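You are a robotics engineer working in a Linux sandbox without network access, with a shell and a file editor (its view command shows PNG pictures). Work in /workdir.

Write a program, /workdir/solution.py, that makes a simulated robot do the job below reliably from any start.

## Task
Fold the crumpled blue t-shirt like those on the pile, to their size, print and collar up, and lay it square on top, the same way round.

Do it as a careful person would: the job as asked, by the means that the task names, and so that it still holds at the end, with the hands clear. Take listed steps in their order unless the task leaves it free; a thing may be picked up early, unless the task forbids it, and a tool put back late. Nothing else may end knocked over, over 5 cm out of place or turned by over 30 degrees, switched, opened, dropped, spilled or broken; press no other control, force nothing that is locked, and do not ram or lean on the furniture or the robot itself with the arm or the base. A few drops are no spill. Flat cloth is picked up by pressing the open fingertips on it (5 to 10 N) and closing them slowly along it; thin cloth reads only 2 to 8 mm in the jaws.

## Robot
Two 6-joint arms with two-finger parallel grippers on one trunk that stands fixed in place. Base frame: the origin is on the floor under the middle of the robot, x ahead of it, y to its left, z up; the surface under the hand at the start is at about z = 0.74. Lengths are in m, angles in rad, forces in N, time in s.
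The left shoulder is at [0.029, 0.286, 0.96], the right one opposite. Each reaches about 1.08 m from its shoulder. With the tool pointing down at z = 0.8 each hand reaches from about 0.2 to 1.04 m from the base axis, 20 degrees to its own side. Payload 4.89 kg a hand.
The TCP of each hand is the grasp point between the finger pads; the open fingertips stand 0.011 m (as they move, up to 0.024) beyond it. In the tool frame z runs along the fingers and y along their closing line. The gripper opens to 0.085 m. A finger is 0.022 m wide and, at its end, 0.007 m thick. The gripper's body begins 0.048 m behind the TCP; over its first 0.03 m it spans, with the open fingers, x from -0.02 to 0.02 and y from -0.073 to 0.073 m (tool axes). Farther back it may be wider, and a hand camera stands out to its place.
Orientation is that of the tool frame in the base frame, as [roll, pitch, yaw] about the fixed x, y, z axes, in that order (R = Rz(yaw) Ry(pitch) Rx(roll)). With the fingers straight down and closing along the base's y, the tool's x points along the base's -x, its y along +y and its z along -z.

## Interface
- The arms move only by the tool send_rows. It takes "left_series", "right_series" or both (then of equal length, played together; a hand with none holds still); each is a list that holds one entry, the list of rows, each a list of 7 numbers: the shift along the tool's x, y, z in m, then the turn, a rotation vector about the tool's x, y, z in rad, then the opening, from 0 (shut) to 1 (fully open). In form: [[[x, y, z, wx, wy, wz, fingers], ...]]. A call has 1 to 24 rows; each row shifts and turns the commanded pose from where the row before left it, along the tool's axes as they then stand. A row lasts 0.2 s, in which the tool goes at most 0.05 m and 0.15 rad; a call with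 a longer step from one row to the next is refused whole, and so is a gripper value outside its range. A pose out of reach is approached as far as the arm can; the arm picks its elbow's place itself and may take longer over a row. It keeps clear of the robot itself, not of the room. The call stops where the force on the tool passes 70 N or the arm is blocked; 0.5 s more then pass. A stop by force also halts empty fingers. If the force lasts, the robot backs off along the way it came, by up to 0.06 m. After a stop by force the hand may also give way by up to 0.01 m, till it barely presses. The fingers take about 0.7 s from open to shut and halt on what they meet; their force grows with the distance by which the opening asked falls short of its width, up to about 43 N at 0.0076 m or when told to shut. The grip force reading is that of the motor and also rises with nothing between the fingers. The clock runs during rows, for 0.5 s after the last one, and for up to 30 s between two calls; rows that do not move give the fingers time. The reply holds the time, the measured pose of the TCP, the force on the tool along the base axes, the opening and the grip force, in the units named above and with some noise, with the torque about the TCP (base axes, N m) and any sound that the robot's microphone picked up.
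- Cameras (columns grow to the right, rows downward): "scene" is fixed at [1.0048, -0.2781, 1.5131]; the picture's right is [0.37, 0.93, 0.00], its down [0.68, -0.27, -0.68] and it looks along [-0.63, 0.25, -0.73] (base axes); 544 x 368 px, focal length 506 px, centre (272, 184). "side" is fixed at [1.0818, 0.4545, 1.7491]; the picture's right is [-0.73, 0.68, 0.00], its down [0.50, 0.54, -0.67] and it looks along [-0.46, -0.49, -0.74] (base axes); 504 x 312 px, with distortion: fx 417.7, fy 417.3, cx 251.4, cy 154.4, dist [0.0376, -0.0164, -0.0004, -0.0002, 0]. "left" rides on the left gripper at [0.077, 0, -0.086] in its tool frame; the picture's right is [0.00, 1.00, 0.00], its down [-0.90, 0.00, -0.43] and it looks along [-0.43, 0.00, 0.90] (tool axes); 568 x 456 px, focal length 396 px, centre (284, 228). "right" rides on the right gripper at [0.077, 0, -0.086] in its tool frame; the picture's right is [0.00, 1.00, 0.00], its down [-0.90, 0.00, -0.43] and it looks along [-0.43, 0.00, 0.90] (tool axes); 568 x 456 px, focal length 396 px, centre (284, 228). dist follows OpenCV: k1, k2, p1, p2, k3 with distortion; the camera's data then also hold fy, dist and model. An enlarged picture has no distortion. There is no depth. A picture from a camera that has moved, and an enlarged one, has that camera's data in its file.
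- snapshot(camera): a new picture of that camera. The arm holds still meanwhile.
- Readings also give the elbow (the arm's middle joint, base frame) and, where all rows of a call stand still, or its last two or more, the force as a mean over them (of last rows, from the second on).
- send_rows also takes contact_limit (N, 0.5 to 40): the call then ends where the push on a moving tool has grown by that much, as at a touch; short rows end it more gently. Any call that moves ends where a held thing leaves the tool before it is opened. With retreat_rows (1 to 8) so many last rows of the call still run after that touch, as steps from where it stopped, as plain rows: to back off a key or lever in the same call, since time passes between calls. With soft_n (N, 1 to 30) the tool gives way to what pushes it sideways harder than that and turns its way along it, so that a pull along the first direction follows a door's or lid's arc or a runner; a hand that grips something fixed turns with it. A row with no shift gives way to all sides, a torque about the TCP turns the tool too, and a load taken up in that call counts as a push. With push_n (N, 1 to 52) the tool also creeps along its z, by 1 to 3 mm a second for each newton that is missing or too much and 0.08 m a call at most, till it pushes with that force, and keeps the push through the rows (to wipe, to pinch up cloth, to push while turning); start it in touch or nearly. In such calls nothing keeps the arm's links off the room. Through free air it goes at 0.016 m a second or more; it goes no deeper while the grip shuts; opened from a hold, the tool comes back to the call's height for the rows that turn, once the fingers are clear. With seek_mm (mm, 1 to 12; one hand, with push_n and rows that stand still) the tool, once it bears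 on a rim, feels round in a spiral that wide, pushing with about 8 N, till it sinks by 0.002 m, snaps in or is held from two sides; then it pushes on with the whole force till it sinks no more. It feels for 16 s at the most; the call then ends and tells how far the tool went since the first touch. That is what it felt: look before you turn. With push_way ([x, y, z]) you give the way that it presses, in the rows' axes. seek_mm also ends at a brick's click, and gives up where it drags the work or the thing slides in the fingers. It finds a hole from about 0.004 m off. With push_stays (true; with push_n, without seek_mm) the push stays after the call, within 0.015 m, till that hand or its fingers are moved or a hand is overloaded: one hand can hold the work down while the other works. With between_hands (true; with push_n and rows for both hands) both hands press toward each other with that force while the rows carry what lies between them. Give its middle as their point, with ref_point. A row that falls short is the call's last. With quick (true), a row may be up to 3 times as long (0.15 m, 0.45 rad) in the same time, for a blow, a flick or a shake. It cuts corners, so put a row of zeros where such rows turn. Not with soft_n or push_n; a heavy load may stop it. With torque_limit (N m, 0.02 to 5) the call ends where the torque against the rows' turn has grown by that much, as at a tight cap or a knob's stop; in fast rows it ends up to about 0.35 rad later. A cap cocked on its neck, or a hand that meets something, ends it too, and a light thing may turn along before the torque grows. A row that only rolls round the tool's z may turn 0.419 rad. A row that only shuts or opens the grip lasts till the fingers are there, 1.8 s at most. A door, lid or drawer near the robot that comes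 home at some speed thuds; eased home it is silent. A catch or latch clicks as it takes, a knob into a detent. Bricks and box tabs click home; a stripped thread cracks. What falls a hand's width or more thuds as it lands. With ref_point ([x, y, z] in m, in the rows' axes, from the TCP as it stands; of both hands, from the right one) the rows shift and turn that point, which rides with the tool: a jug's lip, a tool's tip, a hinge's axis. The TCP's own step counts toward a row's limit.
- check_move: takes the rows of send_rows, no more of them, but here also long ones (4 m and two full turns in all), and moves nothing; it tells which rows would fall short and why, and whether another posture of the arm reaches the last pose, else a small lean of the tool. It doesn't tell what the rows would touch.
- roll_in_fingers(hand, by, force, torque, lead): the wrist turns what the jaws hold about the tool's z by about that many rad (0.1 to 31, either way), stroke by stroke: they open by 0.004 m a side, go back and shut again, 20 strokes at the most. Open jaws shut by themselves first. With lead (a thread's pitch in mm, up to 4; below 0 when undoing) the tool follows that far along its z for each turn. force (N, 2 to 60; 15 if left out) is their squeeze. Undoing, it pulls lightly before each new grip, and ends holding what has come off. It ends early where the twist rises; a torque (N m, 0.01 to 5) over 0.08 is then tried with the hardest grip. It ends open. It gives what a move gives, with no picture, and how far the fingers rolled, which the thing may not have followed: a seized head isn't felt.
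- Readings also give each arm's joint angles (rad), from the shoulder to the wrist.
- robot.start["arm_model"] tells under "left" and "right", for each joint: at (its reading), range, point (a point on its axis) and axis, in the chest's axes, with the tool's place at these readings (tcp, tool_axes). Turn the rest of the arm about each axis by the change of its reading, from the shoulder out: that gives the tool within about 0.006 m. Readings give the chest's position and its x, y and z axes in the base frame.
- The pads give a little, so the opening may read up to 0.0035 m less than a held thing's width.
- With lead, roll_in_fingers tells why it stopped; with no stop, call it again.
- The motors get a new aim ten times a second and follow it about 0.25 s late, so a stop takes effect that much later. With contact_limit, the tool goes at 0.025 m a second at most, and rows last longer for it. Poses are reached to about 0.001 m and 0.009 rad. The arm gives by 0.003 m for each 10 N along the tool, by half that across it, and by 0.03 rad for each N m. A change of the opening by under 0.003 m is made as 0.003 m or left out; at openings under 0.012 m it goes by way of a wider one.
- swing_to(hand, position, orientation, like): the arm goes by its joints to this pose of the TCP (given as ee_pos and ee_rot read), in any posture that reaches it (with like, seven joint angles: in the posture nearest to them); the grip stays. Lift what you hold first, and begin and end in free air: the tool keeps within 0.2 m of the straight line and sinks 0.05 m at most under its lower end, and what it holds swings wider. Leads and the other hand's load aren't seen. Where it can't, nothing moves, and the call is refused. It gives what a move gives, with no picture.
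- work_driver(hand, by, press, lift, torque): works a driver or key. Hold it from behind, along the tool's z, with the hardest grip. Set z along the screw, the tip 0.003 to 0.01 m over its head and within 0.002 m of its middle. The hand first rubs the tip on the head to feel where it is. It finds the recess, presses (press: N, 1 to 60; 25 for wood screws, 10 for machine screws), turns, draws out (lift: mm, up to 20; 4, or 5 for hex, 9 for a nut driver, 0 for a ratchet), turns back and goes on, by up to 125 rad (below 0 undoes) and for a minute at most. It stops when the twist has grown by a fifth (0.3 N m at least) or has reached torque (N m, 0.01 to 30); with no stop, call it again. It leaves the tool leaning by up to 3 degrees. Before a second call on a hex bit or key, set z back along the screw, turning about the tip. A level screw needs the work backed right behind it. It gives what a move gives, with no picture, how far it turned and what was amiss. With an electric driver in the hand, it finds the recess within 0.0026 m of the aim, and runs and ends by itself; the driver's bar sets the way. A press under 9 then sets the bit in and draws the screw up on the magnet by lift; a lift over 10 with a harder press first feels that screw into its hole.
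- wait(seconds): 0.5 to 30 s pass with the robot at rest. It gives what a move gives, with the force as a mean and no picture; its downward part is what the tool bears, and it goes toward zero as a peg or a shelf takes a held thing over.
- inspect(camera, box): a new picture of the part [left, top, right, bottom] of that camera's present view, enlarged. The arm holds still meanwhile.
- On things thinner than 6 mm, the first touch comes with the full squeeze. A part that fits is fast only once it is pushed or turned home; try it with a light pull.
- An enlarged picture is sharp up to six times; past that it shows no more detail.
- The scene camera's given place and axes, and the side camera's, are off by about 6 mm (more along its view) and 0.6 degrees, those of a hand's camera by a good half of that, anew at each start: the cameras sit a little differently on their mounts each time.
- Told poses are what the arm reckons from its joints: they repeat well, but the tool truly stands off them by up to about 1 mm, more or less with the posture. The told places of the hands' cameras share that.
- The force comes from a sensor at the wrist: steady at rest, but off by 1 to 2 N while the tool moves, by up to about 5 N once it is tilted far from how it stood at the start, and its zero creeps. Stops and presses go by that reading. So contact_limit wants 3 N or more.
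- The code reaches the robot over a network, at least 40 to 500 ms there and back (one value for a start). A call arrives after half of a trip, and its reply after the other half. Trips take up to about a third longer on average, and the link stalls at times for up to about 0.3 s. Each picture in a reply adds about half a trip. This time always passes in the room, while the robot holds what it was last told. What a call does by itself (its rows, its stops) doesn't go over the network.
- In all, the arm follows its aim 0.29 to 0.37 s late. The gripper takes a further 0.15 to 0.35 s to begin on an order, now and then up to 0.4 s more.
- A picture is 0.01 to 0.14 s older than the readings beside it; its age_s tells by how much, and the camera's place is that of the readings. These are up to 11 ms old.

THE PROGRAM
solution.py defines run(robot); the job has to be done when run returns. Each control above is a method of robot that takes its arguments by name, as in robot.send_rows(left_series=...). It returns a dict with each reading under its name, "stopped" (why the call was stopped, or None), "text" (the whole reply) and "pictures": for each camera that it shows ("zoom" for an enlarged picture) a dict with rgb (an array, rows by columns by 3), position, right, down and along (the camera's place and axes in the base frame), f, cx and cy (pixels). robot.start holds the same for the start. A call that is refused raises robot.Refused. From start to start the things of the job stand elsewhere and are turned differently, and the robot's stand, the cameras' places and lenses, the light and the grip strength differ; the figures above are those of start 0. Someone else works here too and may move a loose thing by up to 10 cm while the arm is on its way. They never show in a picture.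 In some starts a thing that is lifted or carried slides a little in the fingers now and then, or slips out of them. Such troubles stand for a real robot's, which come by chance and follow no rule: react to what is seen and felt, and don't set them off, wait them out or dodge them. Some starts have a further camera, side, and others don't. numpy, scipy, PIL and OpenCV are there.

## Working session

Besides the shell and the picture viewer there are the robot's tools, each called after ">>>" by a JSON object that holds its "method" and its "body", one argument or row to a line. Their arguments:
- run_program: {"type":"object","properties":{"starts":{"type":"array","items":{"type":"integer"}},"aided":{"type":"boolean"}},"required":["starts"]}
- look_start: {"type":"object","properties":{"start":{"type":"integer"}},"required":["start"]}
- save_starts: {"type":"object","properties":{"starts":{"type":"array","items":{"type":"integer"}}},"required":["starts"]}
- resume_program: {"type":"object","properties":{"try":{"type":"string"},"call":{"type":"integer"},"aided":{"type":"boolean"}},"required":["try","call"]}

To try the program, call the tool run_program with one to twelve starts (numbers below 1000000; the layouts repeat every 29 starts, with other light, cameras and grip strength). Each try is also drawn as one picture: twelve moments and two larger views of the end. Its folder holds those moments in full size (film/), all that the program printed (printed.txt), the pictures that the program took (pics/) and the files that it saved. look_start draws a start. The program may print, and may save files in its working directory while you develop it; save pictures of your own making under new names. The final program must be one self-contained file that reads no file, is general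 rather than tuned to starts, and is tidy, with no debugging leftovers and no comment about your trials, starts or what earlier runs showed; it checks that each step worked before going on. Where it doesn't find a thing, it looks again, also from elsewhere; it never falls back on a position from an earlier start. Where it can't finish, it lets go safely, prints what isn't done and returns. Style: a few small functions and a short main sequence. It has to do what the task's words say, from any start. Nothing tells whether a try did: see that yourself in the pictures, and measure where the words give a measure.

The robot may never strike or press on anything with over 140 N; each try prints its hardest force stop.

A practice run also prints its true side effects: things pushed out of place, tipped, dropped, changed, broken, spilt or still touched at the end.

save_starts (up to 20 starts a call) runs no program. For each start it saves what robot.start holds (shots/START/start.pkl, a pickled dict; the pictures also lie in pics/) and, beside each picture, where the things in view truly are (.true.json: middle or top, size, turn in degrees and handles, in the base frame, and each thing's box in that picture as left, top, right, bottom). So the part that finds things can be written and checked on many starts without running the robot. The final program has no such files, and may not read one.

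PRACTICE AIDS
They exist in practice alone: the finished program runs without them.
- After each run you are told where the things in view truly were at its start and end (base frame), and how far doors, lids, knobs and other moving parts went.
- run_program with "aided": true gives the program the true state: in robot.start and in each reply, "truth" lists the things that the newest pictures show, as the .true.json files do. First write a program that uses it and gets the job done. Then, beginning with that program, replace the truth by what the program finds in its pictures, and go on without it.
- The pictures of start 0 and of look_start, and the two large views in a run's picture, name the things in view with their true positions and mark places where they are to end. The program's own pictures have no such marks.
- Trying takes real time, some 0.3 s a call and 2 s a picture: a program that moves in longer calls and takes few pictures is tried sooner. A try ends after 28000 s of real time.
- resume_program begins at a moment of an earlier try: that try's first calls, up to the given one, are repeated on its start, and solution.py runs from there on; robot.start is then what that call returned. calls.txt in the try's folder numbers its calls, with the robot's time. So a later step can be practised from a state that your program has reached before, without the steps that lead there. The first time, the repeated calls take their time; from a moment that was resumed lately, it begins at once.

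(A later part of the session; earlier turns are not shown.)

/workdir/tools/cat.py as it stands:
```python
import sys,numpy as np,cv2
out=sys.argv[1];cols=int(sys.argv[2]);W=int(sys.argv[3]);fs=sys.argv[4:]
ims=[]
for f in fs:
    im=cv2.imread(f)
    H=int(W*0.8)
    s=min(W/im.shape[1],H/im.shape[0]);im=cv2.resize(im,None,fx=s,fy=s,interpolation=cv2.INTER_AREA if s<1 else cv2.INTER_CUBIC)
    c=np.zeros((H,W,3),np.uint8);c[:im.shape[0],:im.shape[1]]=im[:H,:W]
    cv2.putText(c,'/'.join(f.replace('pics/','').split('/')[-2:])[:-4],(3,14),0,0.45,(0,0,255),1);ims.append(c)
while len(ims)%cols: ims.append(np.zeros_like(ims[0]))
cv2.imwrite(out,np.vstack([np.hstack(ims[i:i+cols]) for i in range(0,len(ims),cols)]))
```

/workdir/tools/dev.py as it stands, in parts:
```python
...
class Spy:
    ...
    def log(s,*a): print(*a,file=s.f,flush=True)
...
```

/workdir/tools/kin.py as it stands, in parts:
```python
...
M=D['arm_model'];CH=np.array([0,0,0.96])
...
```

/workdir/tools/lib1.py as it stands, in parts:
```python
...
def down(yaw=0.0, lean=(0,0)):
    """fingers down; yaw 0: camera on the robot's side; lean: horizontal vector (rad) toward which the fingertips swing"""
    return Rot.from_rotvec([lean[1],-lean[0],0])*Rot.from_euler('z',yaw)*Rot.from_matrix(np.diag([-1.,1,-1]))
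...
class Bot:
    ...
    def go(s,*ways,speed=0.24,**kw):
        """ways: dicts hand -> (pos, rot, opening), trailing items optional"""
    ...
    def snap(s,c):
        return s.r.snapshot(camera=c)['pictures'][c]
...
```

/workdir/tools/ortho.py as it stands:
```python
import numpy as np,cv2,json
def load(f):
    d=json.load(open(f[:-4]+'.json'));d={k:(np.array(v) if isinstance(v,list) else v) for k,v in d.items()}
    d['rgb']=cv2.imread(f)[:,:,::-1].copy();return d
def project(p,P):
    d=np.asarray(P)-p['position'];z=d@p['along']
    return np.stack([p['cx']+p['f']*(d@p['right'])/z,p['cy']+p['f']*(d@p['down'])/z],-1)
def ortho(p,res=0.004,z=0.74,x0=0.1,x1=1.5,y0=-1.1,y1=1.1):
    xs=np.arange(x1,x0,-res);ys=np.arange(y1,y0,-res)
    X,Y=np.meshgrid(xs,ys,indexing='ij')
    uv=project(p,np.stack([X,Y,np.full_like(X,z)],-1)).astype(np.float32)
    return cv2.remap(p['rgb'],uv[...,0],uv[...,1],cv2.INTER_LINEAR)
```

View /workdir/view/a.png

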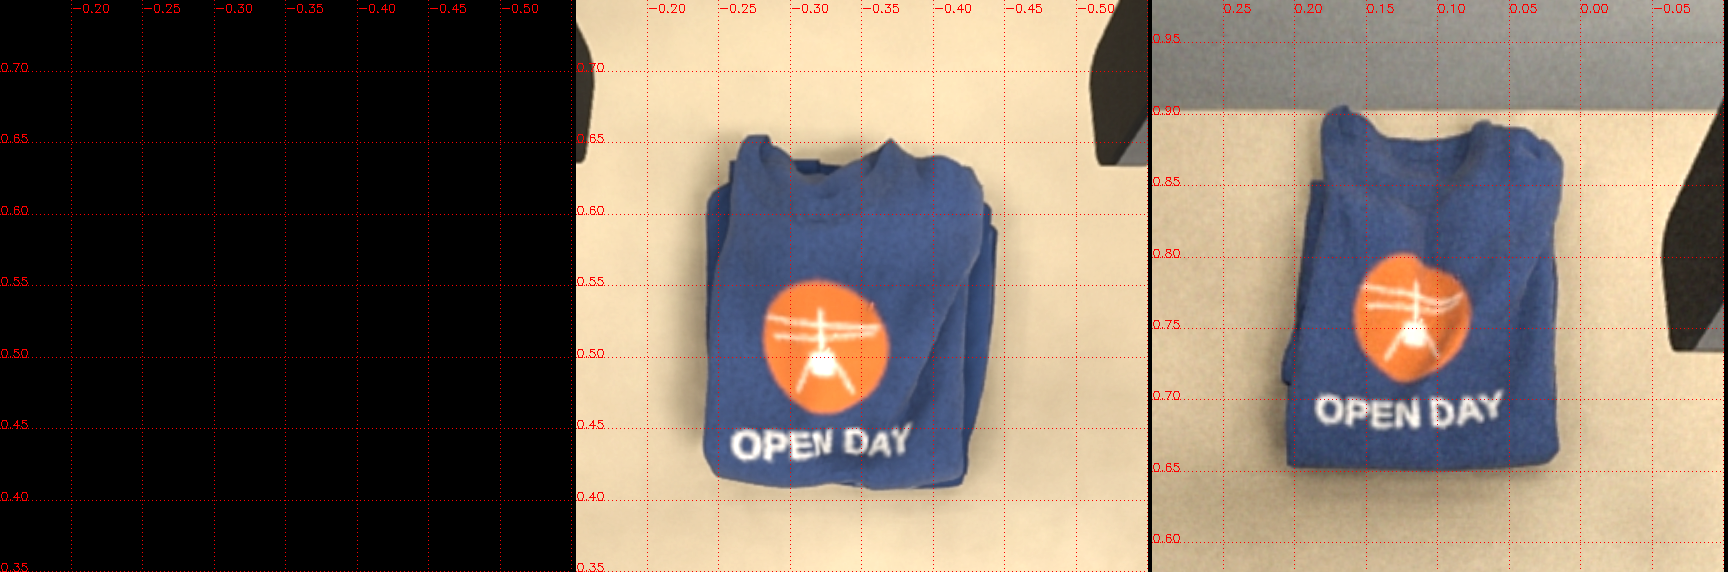

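View /workdir/view/b.png

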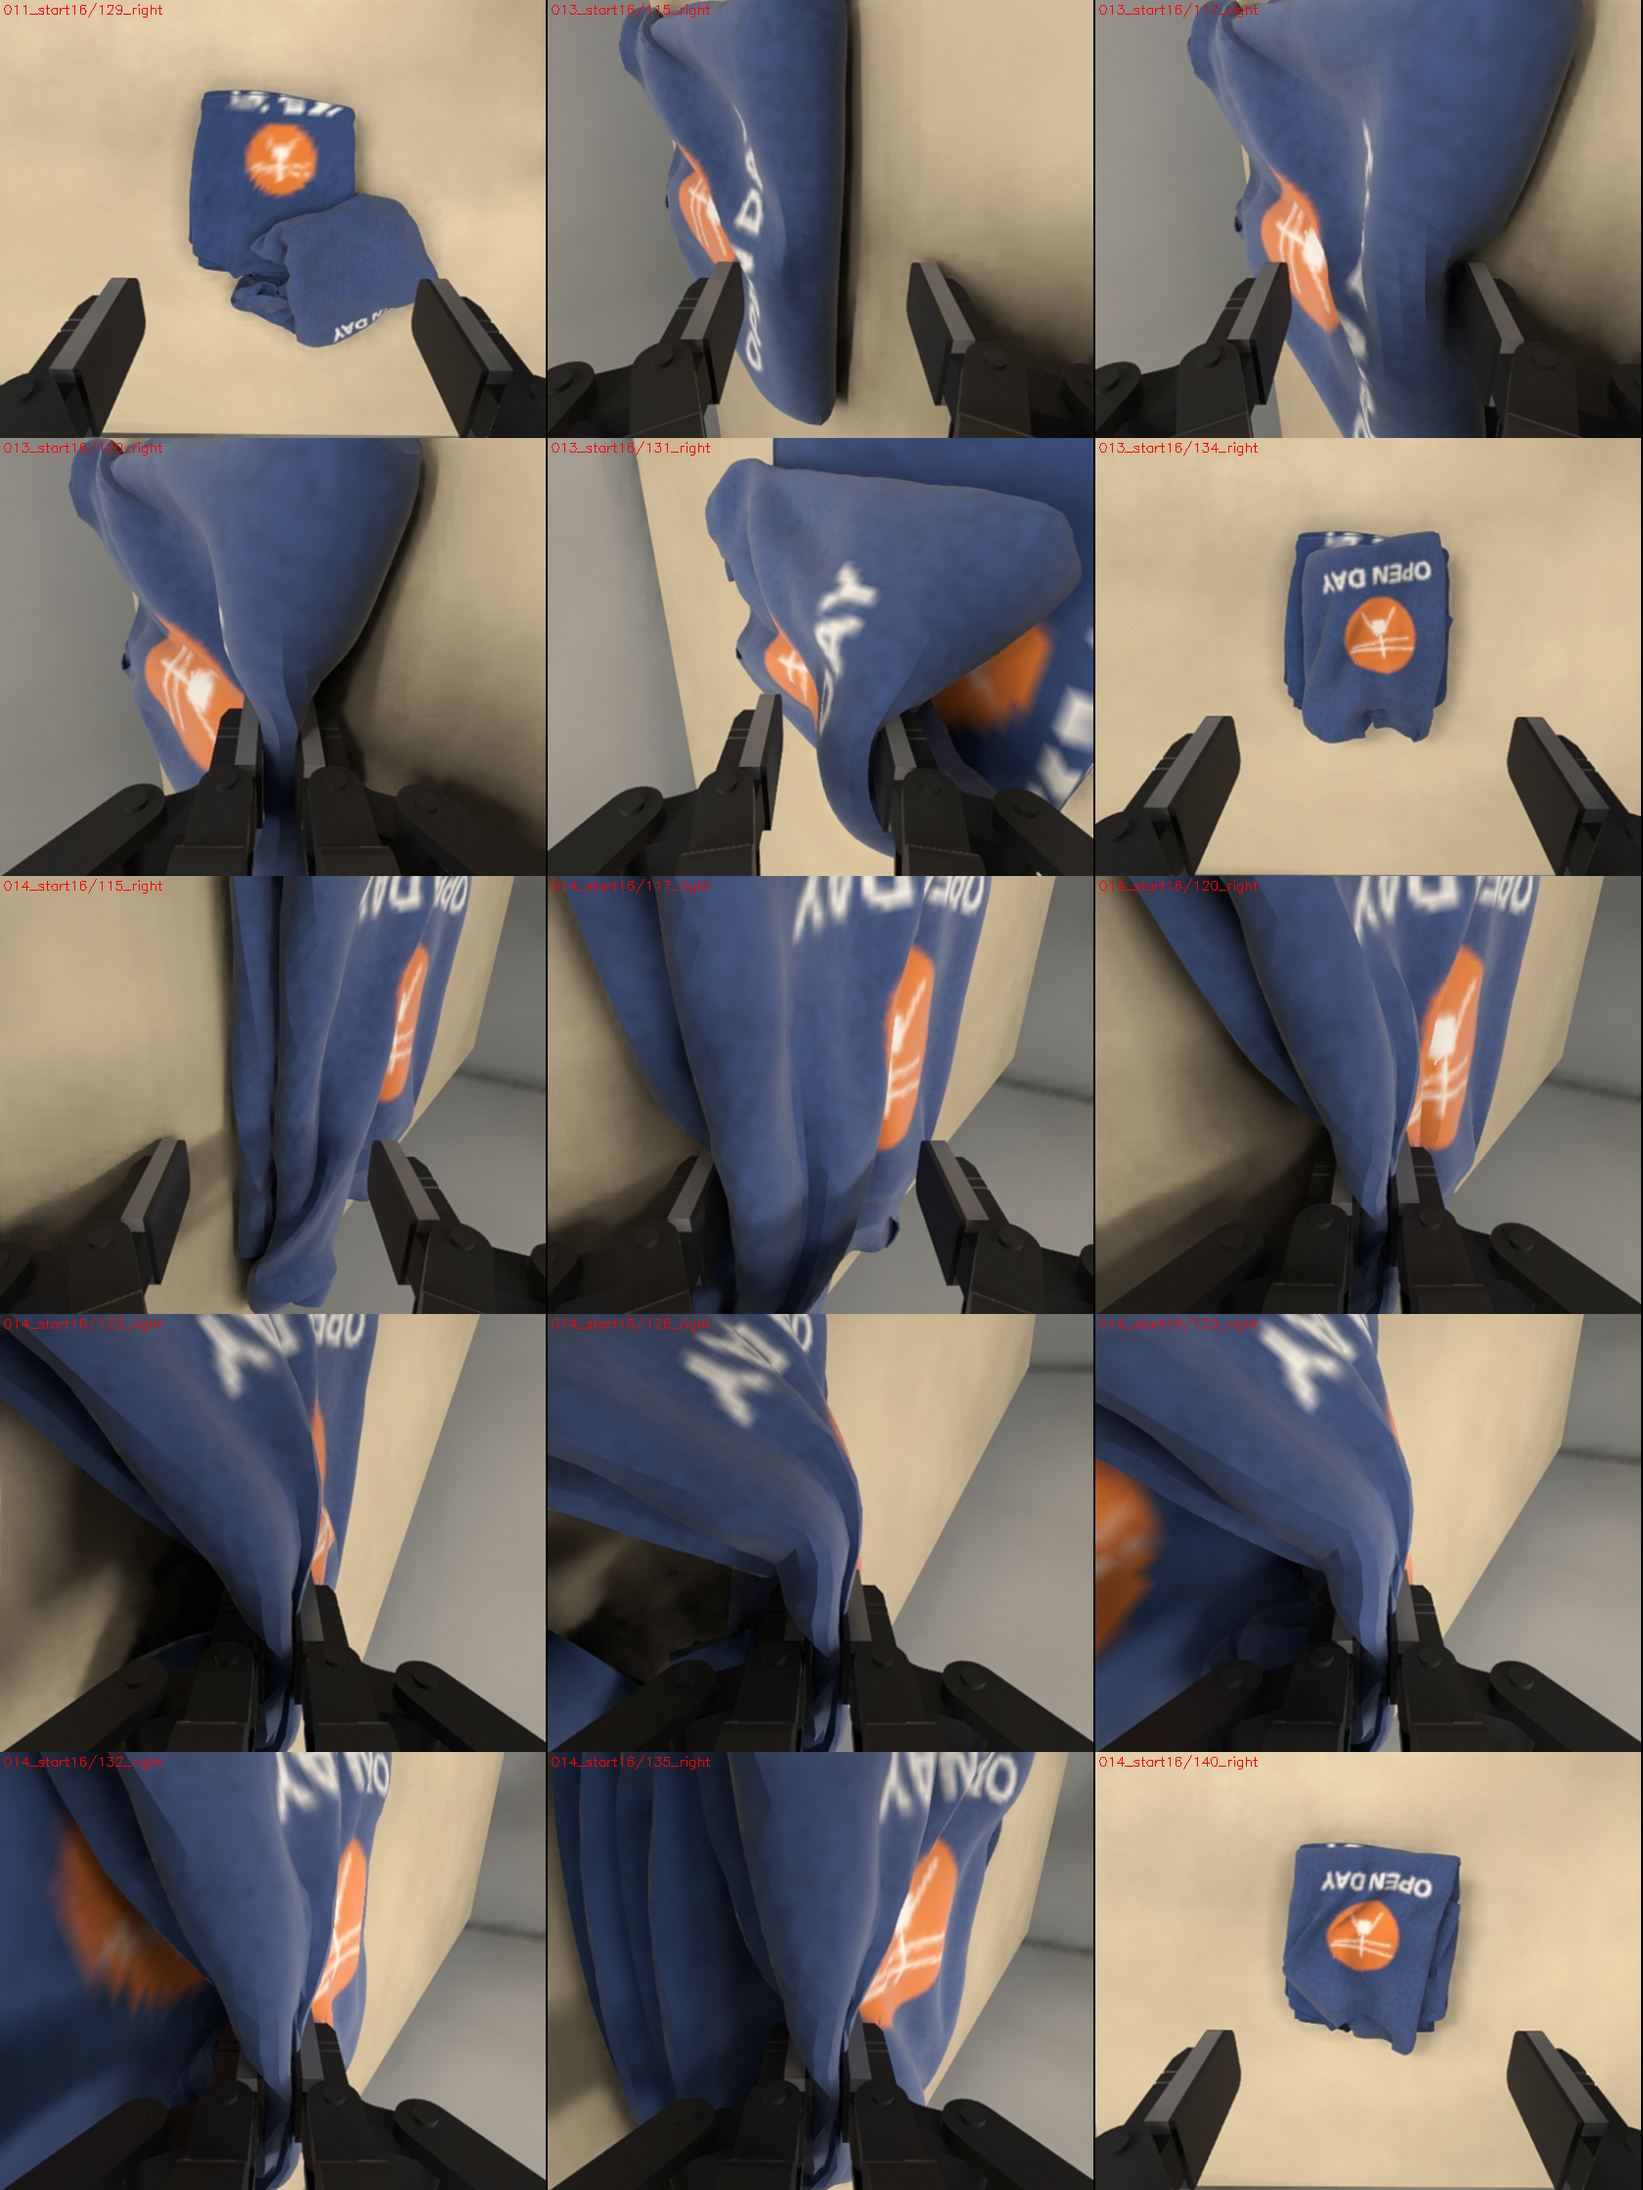

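```bash
cd /workdir; cat > tools/reach.py <<'E'
import sys,json,glob;sys.path.insert(0,'tools')
from kin import *
from lib1 import down,unit
print(M['left']['at'],M['left']['range']);print(np.round(M['left']['point'],3),M['left']['axis'],M['left']['tcp'])
for s in range(29):
    th=[]
    for f in sorted(glob.glob(f'shots/{s}/pics/*.true.json')): th+=json.load(open(f))['things']
    P=[t for t in th if 'size' in t]; H=[t for t in th if 'own_corners' in t]
    P.sort(key=lambda t:-t['centre'][2]);p=P[0]
    c=np.array(p['centre'][:2]);a=np.radians(p['yaw']+90);u=np.array([np.cos(a),np.sin(a)]);v=np.array([-u[1],u[0]])
    b=np.array([0.06,0.42])
    near=c-0.105*u+0.09*v; far=c+0.06*u+0.09*v
    D=pickle.load(open(f'shots/{s}/start.pkl','rb'))
    print(s,c,p['yaw'],round(p['centre'][2],3),'heap',H[0]['centre'][:2],'rho near %.2f far %.2f'%(np.linalg.norm(near-b),np.linalg.norm(far-b)),'R far %.2f'%np.linalg.norm(c+0.06*u-0.09*v-[0.06,-0.42]),D['chest position'])
E
python tools/reach.py
```

```text
[0.22707, 0.06999, 0.0, 1.66068, 1.73084, 1.57115, 0.22672] [[-2.96706, 2.96706], [-1.65806, 1.95477], [0.0, 0.0], [0.03491, 2.86234], [-1.15192, 4.76475], [-2.96706, 2.96706], [-3.05433, 3.05433]]
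[[0.06  0.42  0.   ]
 [0.029 0.286 0.   ]
 [0.029 0.286 0.   ]
 [0.087 0.406 0.424]
 [0.464 0.319 0.362]
 [0.436 0.196 0.362]
 [0.533 0.173 0.262]] [[0.0, 0.0, -1.0], [0.225, 0.9743, 0.0], [0.0, 0.0, 0.0], [0.225, 0.9743, 0.0], [-0.225, -0.9743, 0.0], [0.9743, -0.225, 0.0001], [-0.0002, -0.0004, 1.0]] [0.5334, 0.1732, 0.1195]
0 [ 0.606 -0.32 ] -93.0 0.771 heap [0.599, -0.056] rho near 0.78 far 0.89 R far 0.60 [-0.0001, 0.0001, 0.9601]
1 [ 0.811 -0.243] -104.0 0.771 heap [0.74, 0.055] rho near 0.87 far 1.02 R far 0.79 [0.0001, 0.0001, 0.9603]
2 [ 0.537 -0.308] -87.0 0.771 heap [0.439, 0.058] rho near 0.74 far 0.83 R far 0.54 [0.0001, -0.0001, 0.9599]
3 [ 0.678 -0.175] -64.0 0.771 heap [0.562, 0.18] rho near 0.74 far 0.80 R far 0.74 [0.0, 0.0, 0.9599]
4 [ 0.675 -0.423] -106.0 0.771 heap [0.645, -0.037] rho near 0.91 far 1.04 R far 0.66 [-0.0, -0.0001, 0.9601]
5 [ 0.733 -0.302] -120.0 0.771 heap [0.635, 0.08] rho near 0.86 far 1.02 R far 0.68 [0.0001, 0.0001, 0.9599]
6 [ 0.839 -0.382] -114.0 0.771 heap [0.716, -0.032] rho near 0.99 far 1.15 R far 0.80 [0.0001, 0.0, 0.96]
7 [ 0.695 -0.347] -61.0 0.771 heap [0.572, 0.018] rho near 0.89 far 0.92 R far 0.73 [-0.0, 0.0001, 0.96]
8 [ 0.733 -0.336] -114.0 0.771 heap [0.711, 0.141] rho near 0.88 far 1.04 R far 0.69 [0.0, 0.0002, 0.9601]
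9 [ 0.725 -0.483] -62.0 0.771 heap [0.648, -0.204] rho near 1.02 far 1.04 R far 0.77 [-0.0001, 0.0, 0.9599]
10 [ 0.675 -0.277] -60.0 0.771 heap [0.573, 0.104] rho near 0.82 far 0.86 R far 0.72 [0.0, -0.0002, 0.96]
11 [ 0.665 -0.344] -101.0 0.771 heap [0.621, -0.065] rho near 0.84 far 0.97 R far 0.65 [-0.0, -0.0, 0.9601]
12 [ 0.544 -0.306] -78.0 0.771 heap [0.528, 0.049] rho near 0.75 far 0.82 R far 0.56 [-0.0, -0.0001, 0.96]
13 [ 0.548 -0.422] -107.0 0.771 heap [0.546, 0.04] rho near 0.84 far 0.96 R far 0.53 [0.0, -0.0001, 0.96]
14 [ 0.67  -0.111] -71.0 0.771 heap [0.649, 0.317] rho near 0.68 far 0.77 R far 0.74 [0.0001, 0.0, 0.9603]
15 [ 0.557 -0.24 ] -117.0 0.771 heap [0.556, 0.119] rho near 0.69 far 0.85 R far 0.51 [0.0002, 0.0001, 0.9599]
16 [ 0.53 -0.34] -92.0 0.771 heap [0.464, -0.023] rho near 0.76 far 0.86 R far 0.53 [0.0001, 0.0, 0.96]
17 [ 0.443 -0.481] -63.0 0.771 heap [0.419, -0.06] rho near 0.90 far 0.89 R far 0.49 [-0.0, -0.0, 0.9599]
18 [ 0.61 -0.28] -96.0 0.771 heap [0.661, -0.042] rho near 0.75 far 0.87 R far 0.60 [-0.0001, 0.0001, 0.9602]
19 [ 0.587 -0.627] -101.0 0.771 heap [0.569, -0.249] rho near 1.04 far 1.14 R far 0.65 [0.0, -0.0001, 0.9599]
20 [ 0.657 -0.275] -91.0 0.771 heap [0.637, 0.047] rho near 0.78 far 0.89 R far 0.66 [-0.0002, 0.0, 0.9598]
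21 [ 0.443 -0.344] -89.0 0.771 heap [0.462, -0.048] rho near 0.73 far 0.80 R far 0.44 [0.0, -0.0002, 0.9601]
22 [ 0.616 -0.104] -123.0 0.771 heap [0.843, 0.167] rho near 0.65 far 0.81 R far 0.59 [0.0001, 0.0001, 0.96]
23 [ 0.739 -0.418] -79.0 0.771 heap [0.631, -0.016] rho near 0.95 far 1.03 R far 0.76 [0.0001, 0.0, 0.9601]
24 [ 0.6   -0.321] -92.0 0.771 heap [0.534, -0.08] rho near 0.78 far 0.89 R far 0.60 [-0.0, -0.0001, 0.9599]
25 [ 0.43  -0.389] -80.0 0.771 heap [0.381, -0.059] rho near 0.78 far 0.82 R far 0.45 [-0.0001, 0.0001, 0.96]
26 [ 0.728 -0.422] -107.0 0.771 heap [0.778, -0.068] rho near 0.94 far 1.08 R far 0.71 [0.0, -0.0001, 0.9598]
27 [ 0.685 -0.603] -70.0 0.771 heap [0.561, -0.326] rho near 1.09 far 1.13 R far 0.75 [-0.0, -0.0001, 0.96]
28 [ 0.617 -0.209] -79.0 0.771 heap [0.52, 0.145] rho near 0.71 far 0.80 R far 0.65 [-0.0, 0.0, 0.96]
```

```bash
cd /workdir; sed -n '/^def run/,$p' runs/005_start1/solution.py; python tools/cat.py view/a.png 6 280 $(for s in 1 2 3 6 9 14 17 19 21 22 25 27; do echo runs/005_start$s/pics/006_right.png runs/005_start$s/pics/005_left.png; done)
```

```text
def run(robot):
    print('wall',time.time())
    b=Bot(robot)
    b.move(left=([0.45,0.33,1.36],down(0,0.0)),right=([0.45,-0.36,1.36],down(0,0.0)))
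    b.snap('left');b.snap('right')
    b.move(left=([0.40,0.30,1.45],down(0,-0.35)),right=([0.40,-0.33,1.45],down(0,-0.35)))
    b.snap('left');b.snap('right')
    b.move(left=([0.55,0.30,1.3],down(0,0.44)),right=([0.55,-0.33,1.3],down(0,0.44)))
    b.snap('left');b.snap('right')
    print('wall',time.time())[ WARN:0@0.077] global loadsave.cpp:275 findDecoder imread_('runs/005_start3/pics/006_right.png'): can't open/read file: check file path/integrity
Traceback (most recent call last):
  File "/workdir/tools/cat.py", line 7, in <module>
    s=min(W/im.shape[1],H/im.shape[0]);im=cv2.resize(im,None,fx=s,fy=s,interpolation=cv2.INTER_AREA if s<1 else cv2.INTER_CUBIC)
            ^^^^^^^^
AttributeError: 'NoneType' object has no attribute 'shape'
```

View /workdir/view/a.png

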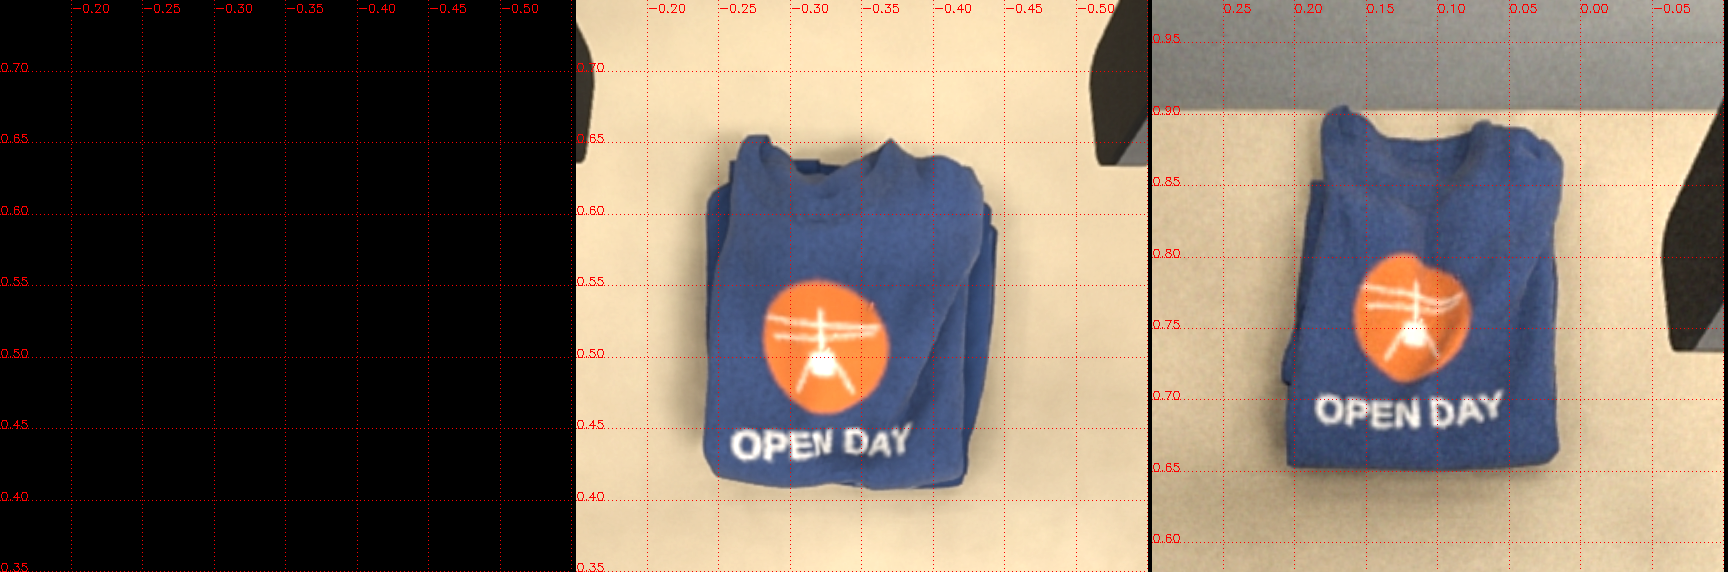

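```bash
cd /workdir; python tools/cat.py view/a.png 6 280 $(for s in 1 2 3 6 9 14 17 19 21 22 25 27; do ls runs/005_start$s/pics/*right.png | sed -n 3p; ls runs/005_start$s/pics/*left.png | sed -n 3p; done)
```

```text
(no output)
```

View /workdir/view/a.png

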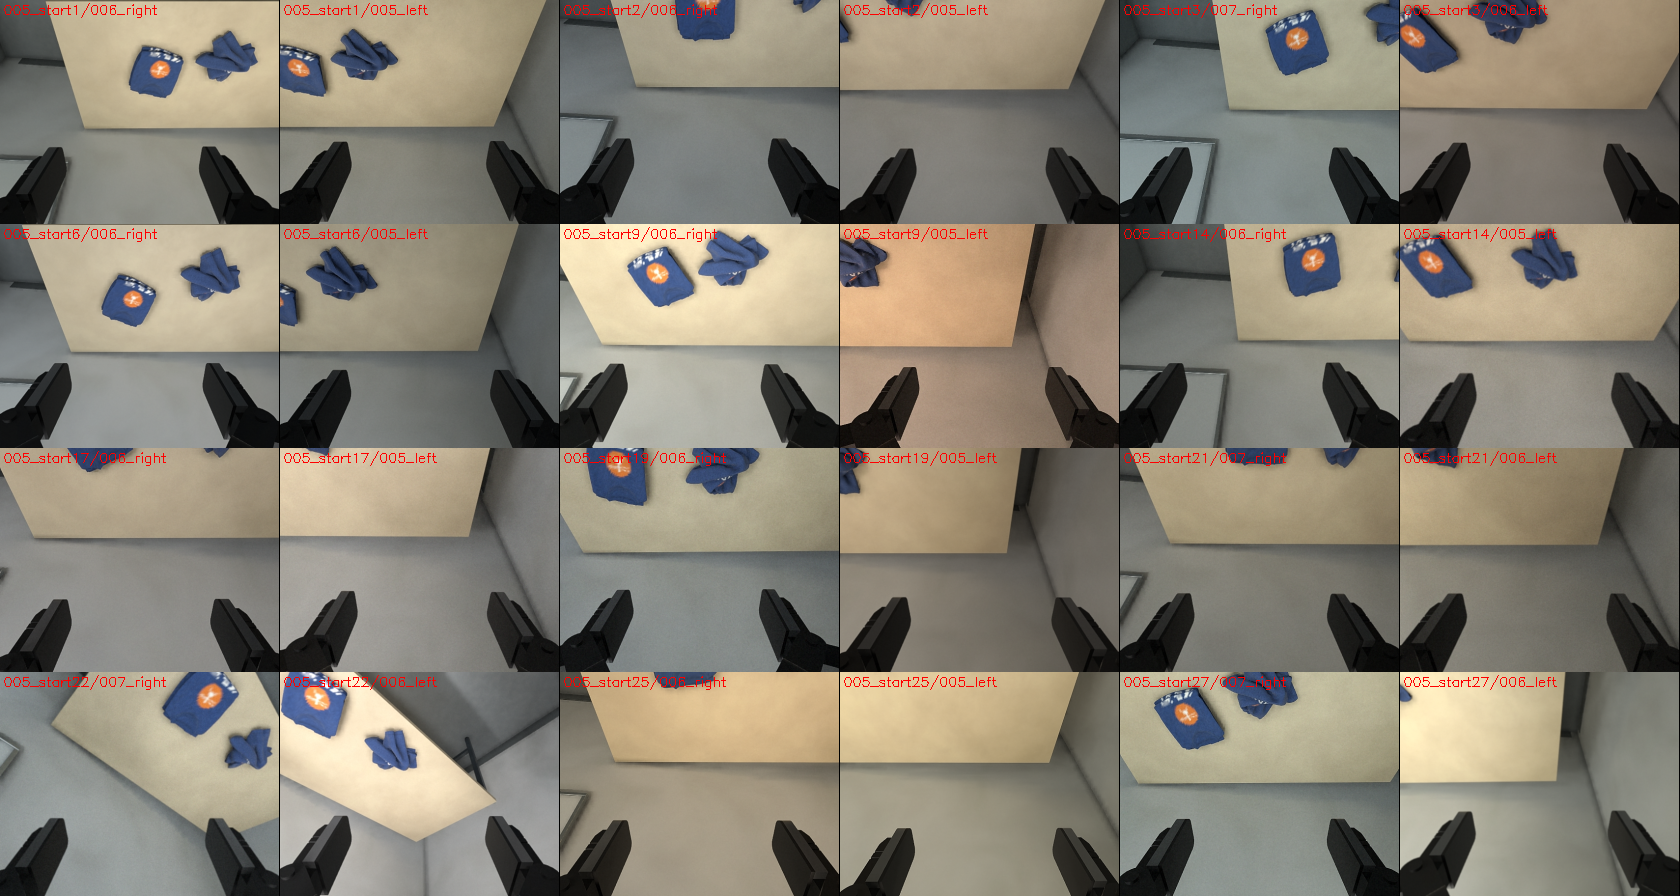

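```bash
cd /workdir; python tools/cat.py view/a.png 6 280 $(for s in 1 2 3 6 9 14 17 19 21 22 25 27; do ls runs/005_start$s/pics/*right.png | sed -n 2p; ls runs/005_start$s/pics/*left.png | sed -n 2p; done);  python tools/cat.py view/b.png 6 280 $(for s in 1 2 3 6 9 14 17 19 21 22 25 27; do ls runs/005_start$s/pics/*right.png | sed -n 4p; ls runs/005_start$s/pics/*left.png | sed -n 4p; done)
```

```text
(no output)
```

View /workdir/view/a.png

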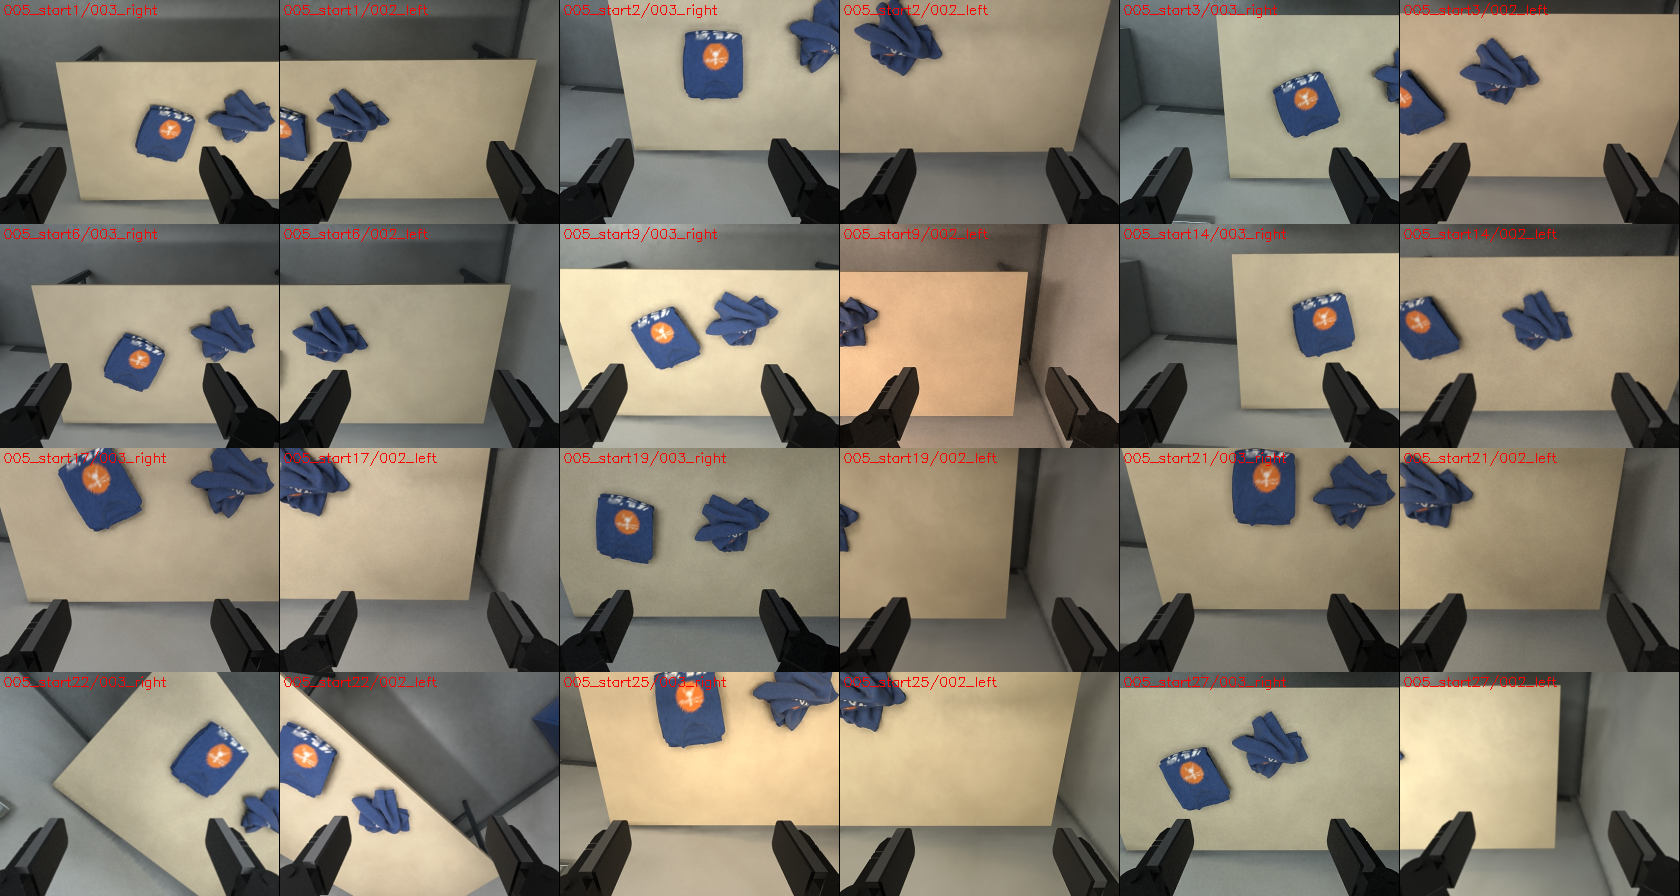

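View /workdir/view/b.png

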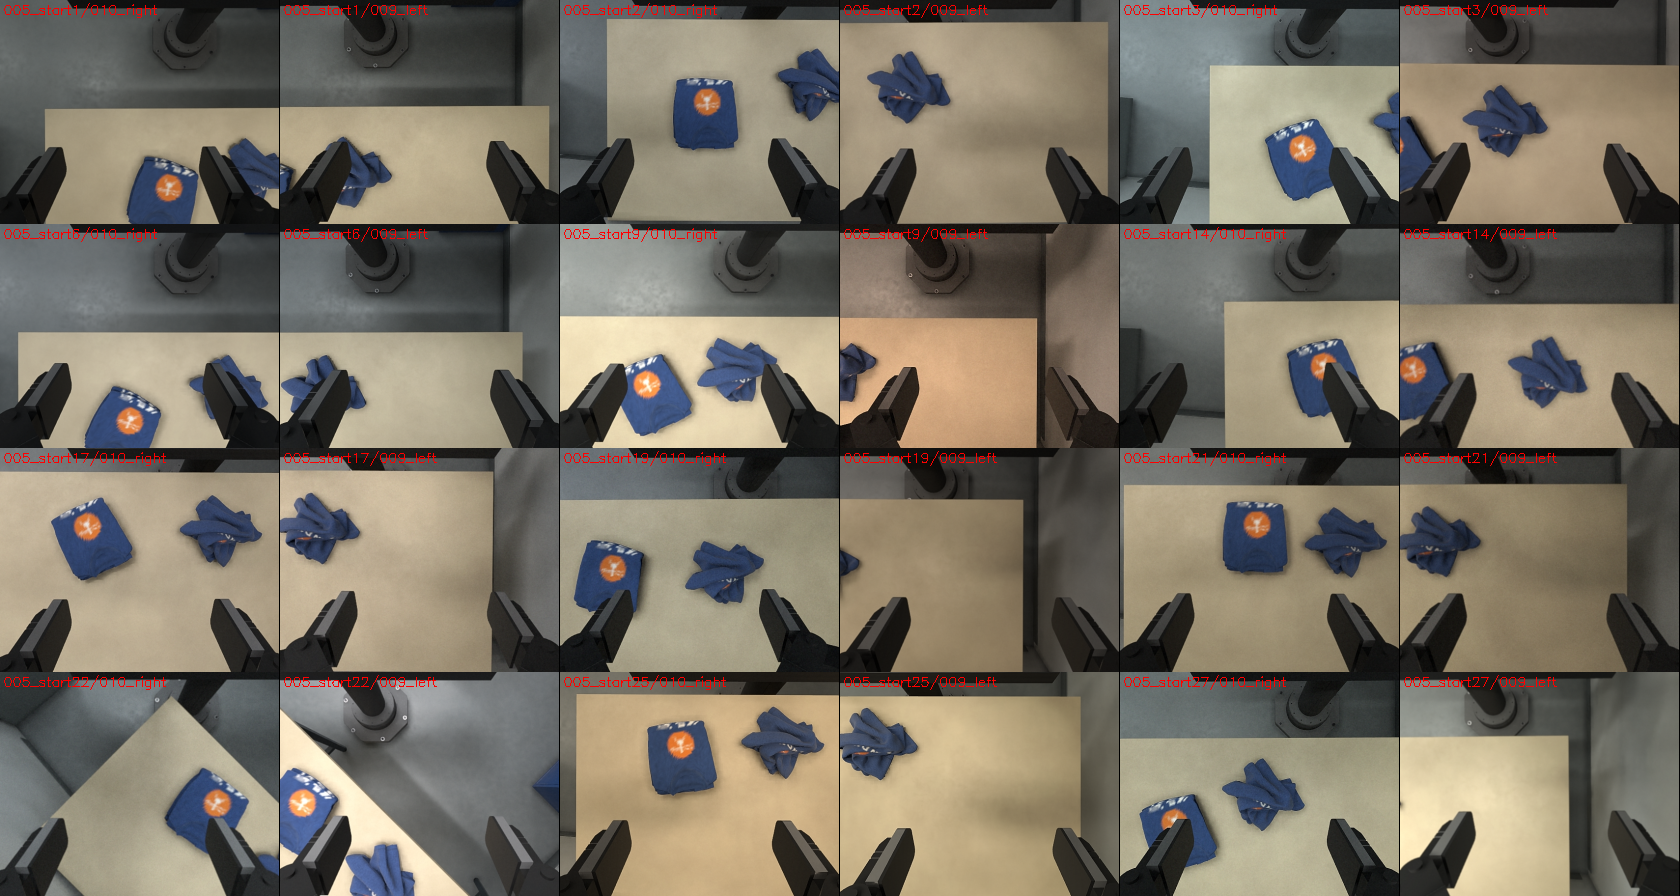

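```bash
cd /workdir; mkdir -p src; cat > tools/t1.py <<'E'
import sys,glob;sys.path.insert(0,'tools')
from ortho import *
for s in (1,2,3,6,9,14,17,19,21,22,25,27):
  for h in ('right','left'):
    f=sorted(glob.glob(f'runs/005_start{s}/pics/*{h}.png'))[1]
    a=cv2.GaussianBlur(load(f)['rgb'].astype(np.float32),(0,0),1)+4
    w=np.log(a[...,0]/a[...,2]); lit=a.max(2)>50
    ref=np.percentile(w[lit],80)
    hist=np.histogram((w-ref)[lit],np.arange(-1.6,1.3,0.1))[0]
    print(s,h,'%.2f'%ref,' '.join('%3d'%min(999,v//60) for v in hist))
E
python tools/t1.py
```

```text
1 right 0.27   0   0   0   0   0   0  82 110  35  12   9   8 179 999 185 833 749   1   1   2   2   2   2   2   2   2   2   0   0
1 left 0.28   0   0   0   0   0   0  16 116  35  11   7   7  24 999 117 999 741   0   0   1   1   1   1   1   1   0   0   0   0
2 right 0.19   0   0   0   0   0  27 146 111  36  20  10  11  60 999 537 999 730   2   2   2   3   3   3   2   2   3   6   1   0
2 left 0.27   0   0   0   0   0   0  19 130  41  13   7   5   5 661 598 999 776   0   0   0   0   0   0   0   0   0   0   0   0
3 right 0.16   0   0   0   0   0   9 116  43  13   8   7   8  54 999 359 912 750   1   2   2   2   2   2   2   2   2   5   0   0
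3 left 0.33   0   0   0   0   0   0  65 157  32  14   7   6   6 560 378 999 763   1   1   1   1   1   1   1   1   2   0   0   0
6 right 0.21   0   0   0   0   0   0  82 114  30  12   9   9  34 999 168 971 742   1   1   1   2   2   1   2   1   2   2   0   0
6 left 0.21   0   0   0   0   0   0  13  85  23   9   5   3  10 999 127 999 774   0   0   0   0   0   0   0   0   0   0   0   0
9 right 0.26   0   0   0   0   0   0 107 127  33  13  10  10  15 999 347 999 768   2   2   2   2   2   2   2   4   1   0   0   0
9 left 0.49   0   0   0   0   0   0   0  37  25   8   2   2   2 999 322 886 784   2   0   0   0   0   0   0   0   0   0   0   0
14 right 0.26   0   0   0   0   0   1 118  23   6   5   5   7  13 999 273 691 727   1   2   2   2   2   2   2   2   2   4   0   0
14 left 0.30   0   0   0   0   0   4 100 123  28  12   9   9  12 916 238 999 758   1   2   2   3   3   2   2   3   3   2   0   0
17 right 0.25   0   0   0   0   0 121  99 150  48  22  11  11  16 573 518 999 744   2   3   3   3   3   3   3   3   3   7   3   0
17 left 0.26   0   0   0   0   0   0   3 110  64  14   5   4   3 999 497 999 769   0   0   0   0   0   0   0   0   0   0   0   0
19 right 0.21   0   0   0   0   0  74 129  93  28  13  10  12  18 582 155 999 738   1   2   2   2   3   2   2   2   3   5   1   0
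19 left 0.37   0   0   0   0   0   0   0  13   6   1   1   1   1 999 148 999 757   0   0   0   0   0   0   0   0   0   0   0   0
21 right 0.31   0   0   0   0   0 147 105 123  37  17  10  13  66 863 179 999 733   2   3   3   3   3   3   3   3   3   5   5   0
21 left 0.34   0   0   0   0   0   0  20 102  52  12   6   5   5 999 144 999 779   0   0   0   0   0   0   0   0   0   0   0   0
22 right 0.19   0   0   0   0   0  16 136  61  24  16   9   8  34 999 419 999 761   2   2   2   3   2   2   2   2   3   3   0   0
22 left 0.23   0   0   0   0   4   4  65 157  48  23  12  12  27 999 282 636 761   2   3   3   2   3   3   5   2   0   0   0   0
25 right 0.42   0   0   0   0   0   0 207 121  61  34  12  11  16 897 482 999 750   3   3   3   3   3   3   3   3   3   7   4   0
25 left 0.37   0   0   0   0   0   0   1  96  58  16   4   3   3 964 649 999 802   0   0   0   0   0   0   0   0   0   0   0   0
27 right 0.21   0   0   0   0   0  18 127 122  35  13   9   9  12 522 356 999 745   1   1   1   2   2   2   2   2   2   4   0   0
27 left 0.28   0   0   0   0   0   0   0   0   0   0   0   0   0 999 403 962 774   0   0   0   0   0   0   0   0   0   0   0   0
```

```bash
cd /workdir; cat tools/lib1.py > solution.py; cat >> solution.py <<'E'
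def run(robot):
    b=Bot(robot)
    b.go({'left':([0.45,0.28,1.36],down(0,(-0.12,0)),1),'right':([0.45,-0.36,1.36],down(0,(-0.12,0)),1)})
    b.snap('left');b.snap('right')
E
```

```text
(no output)
```

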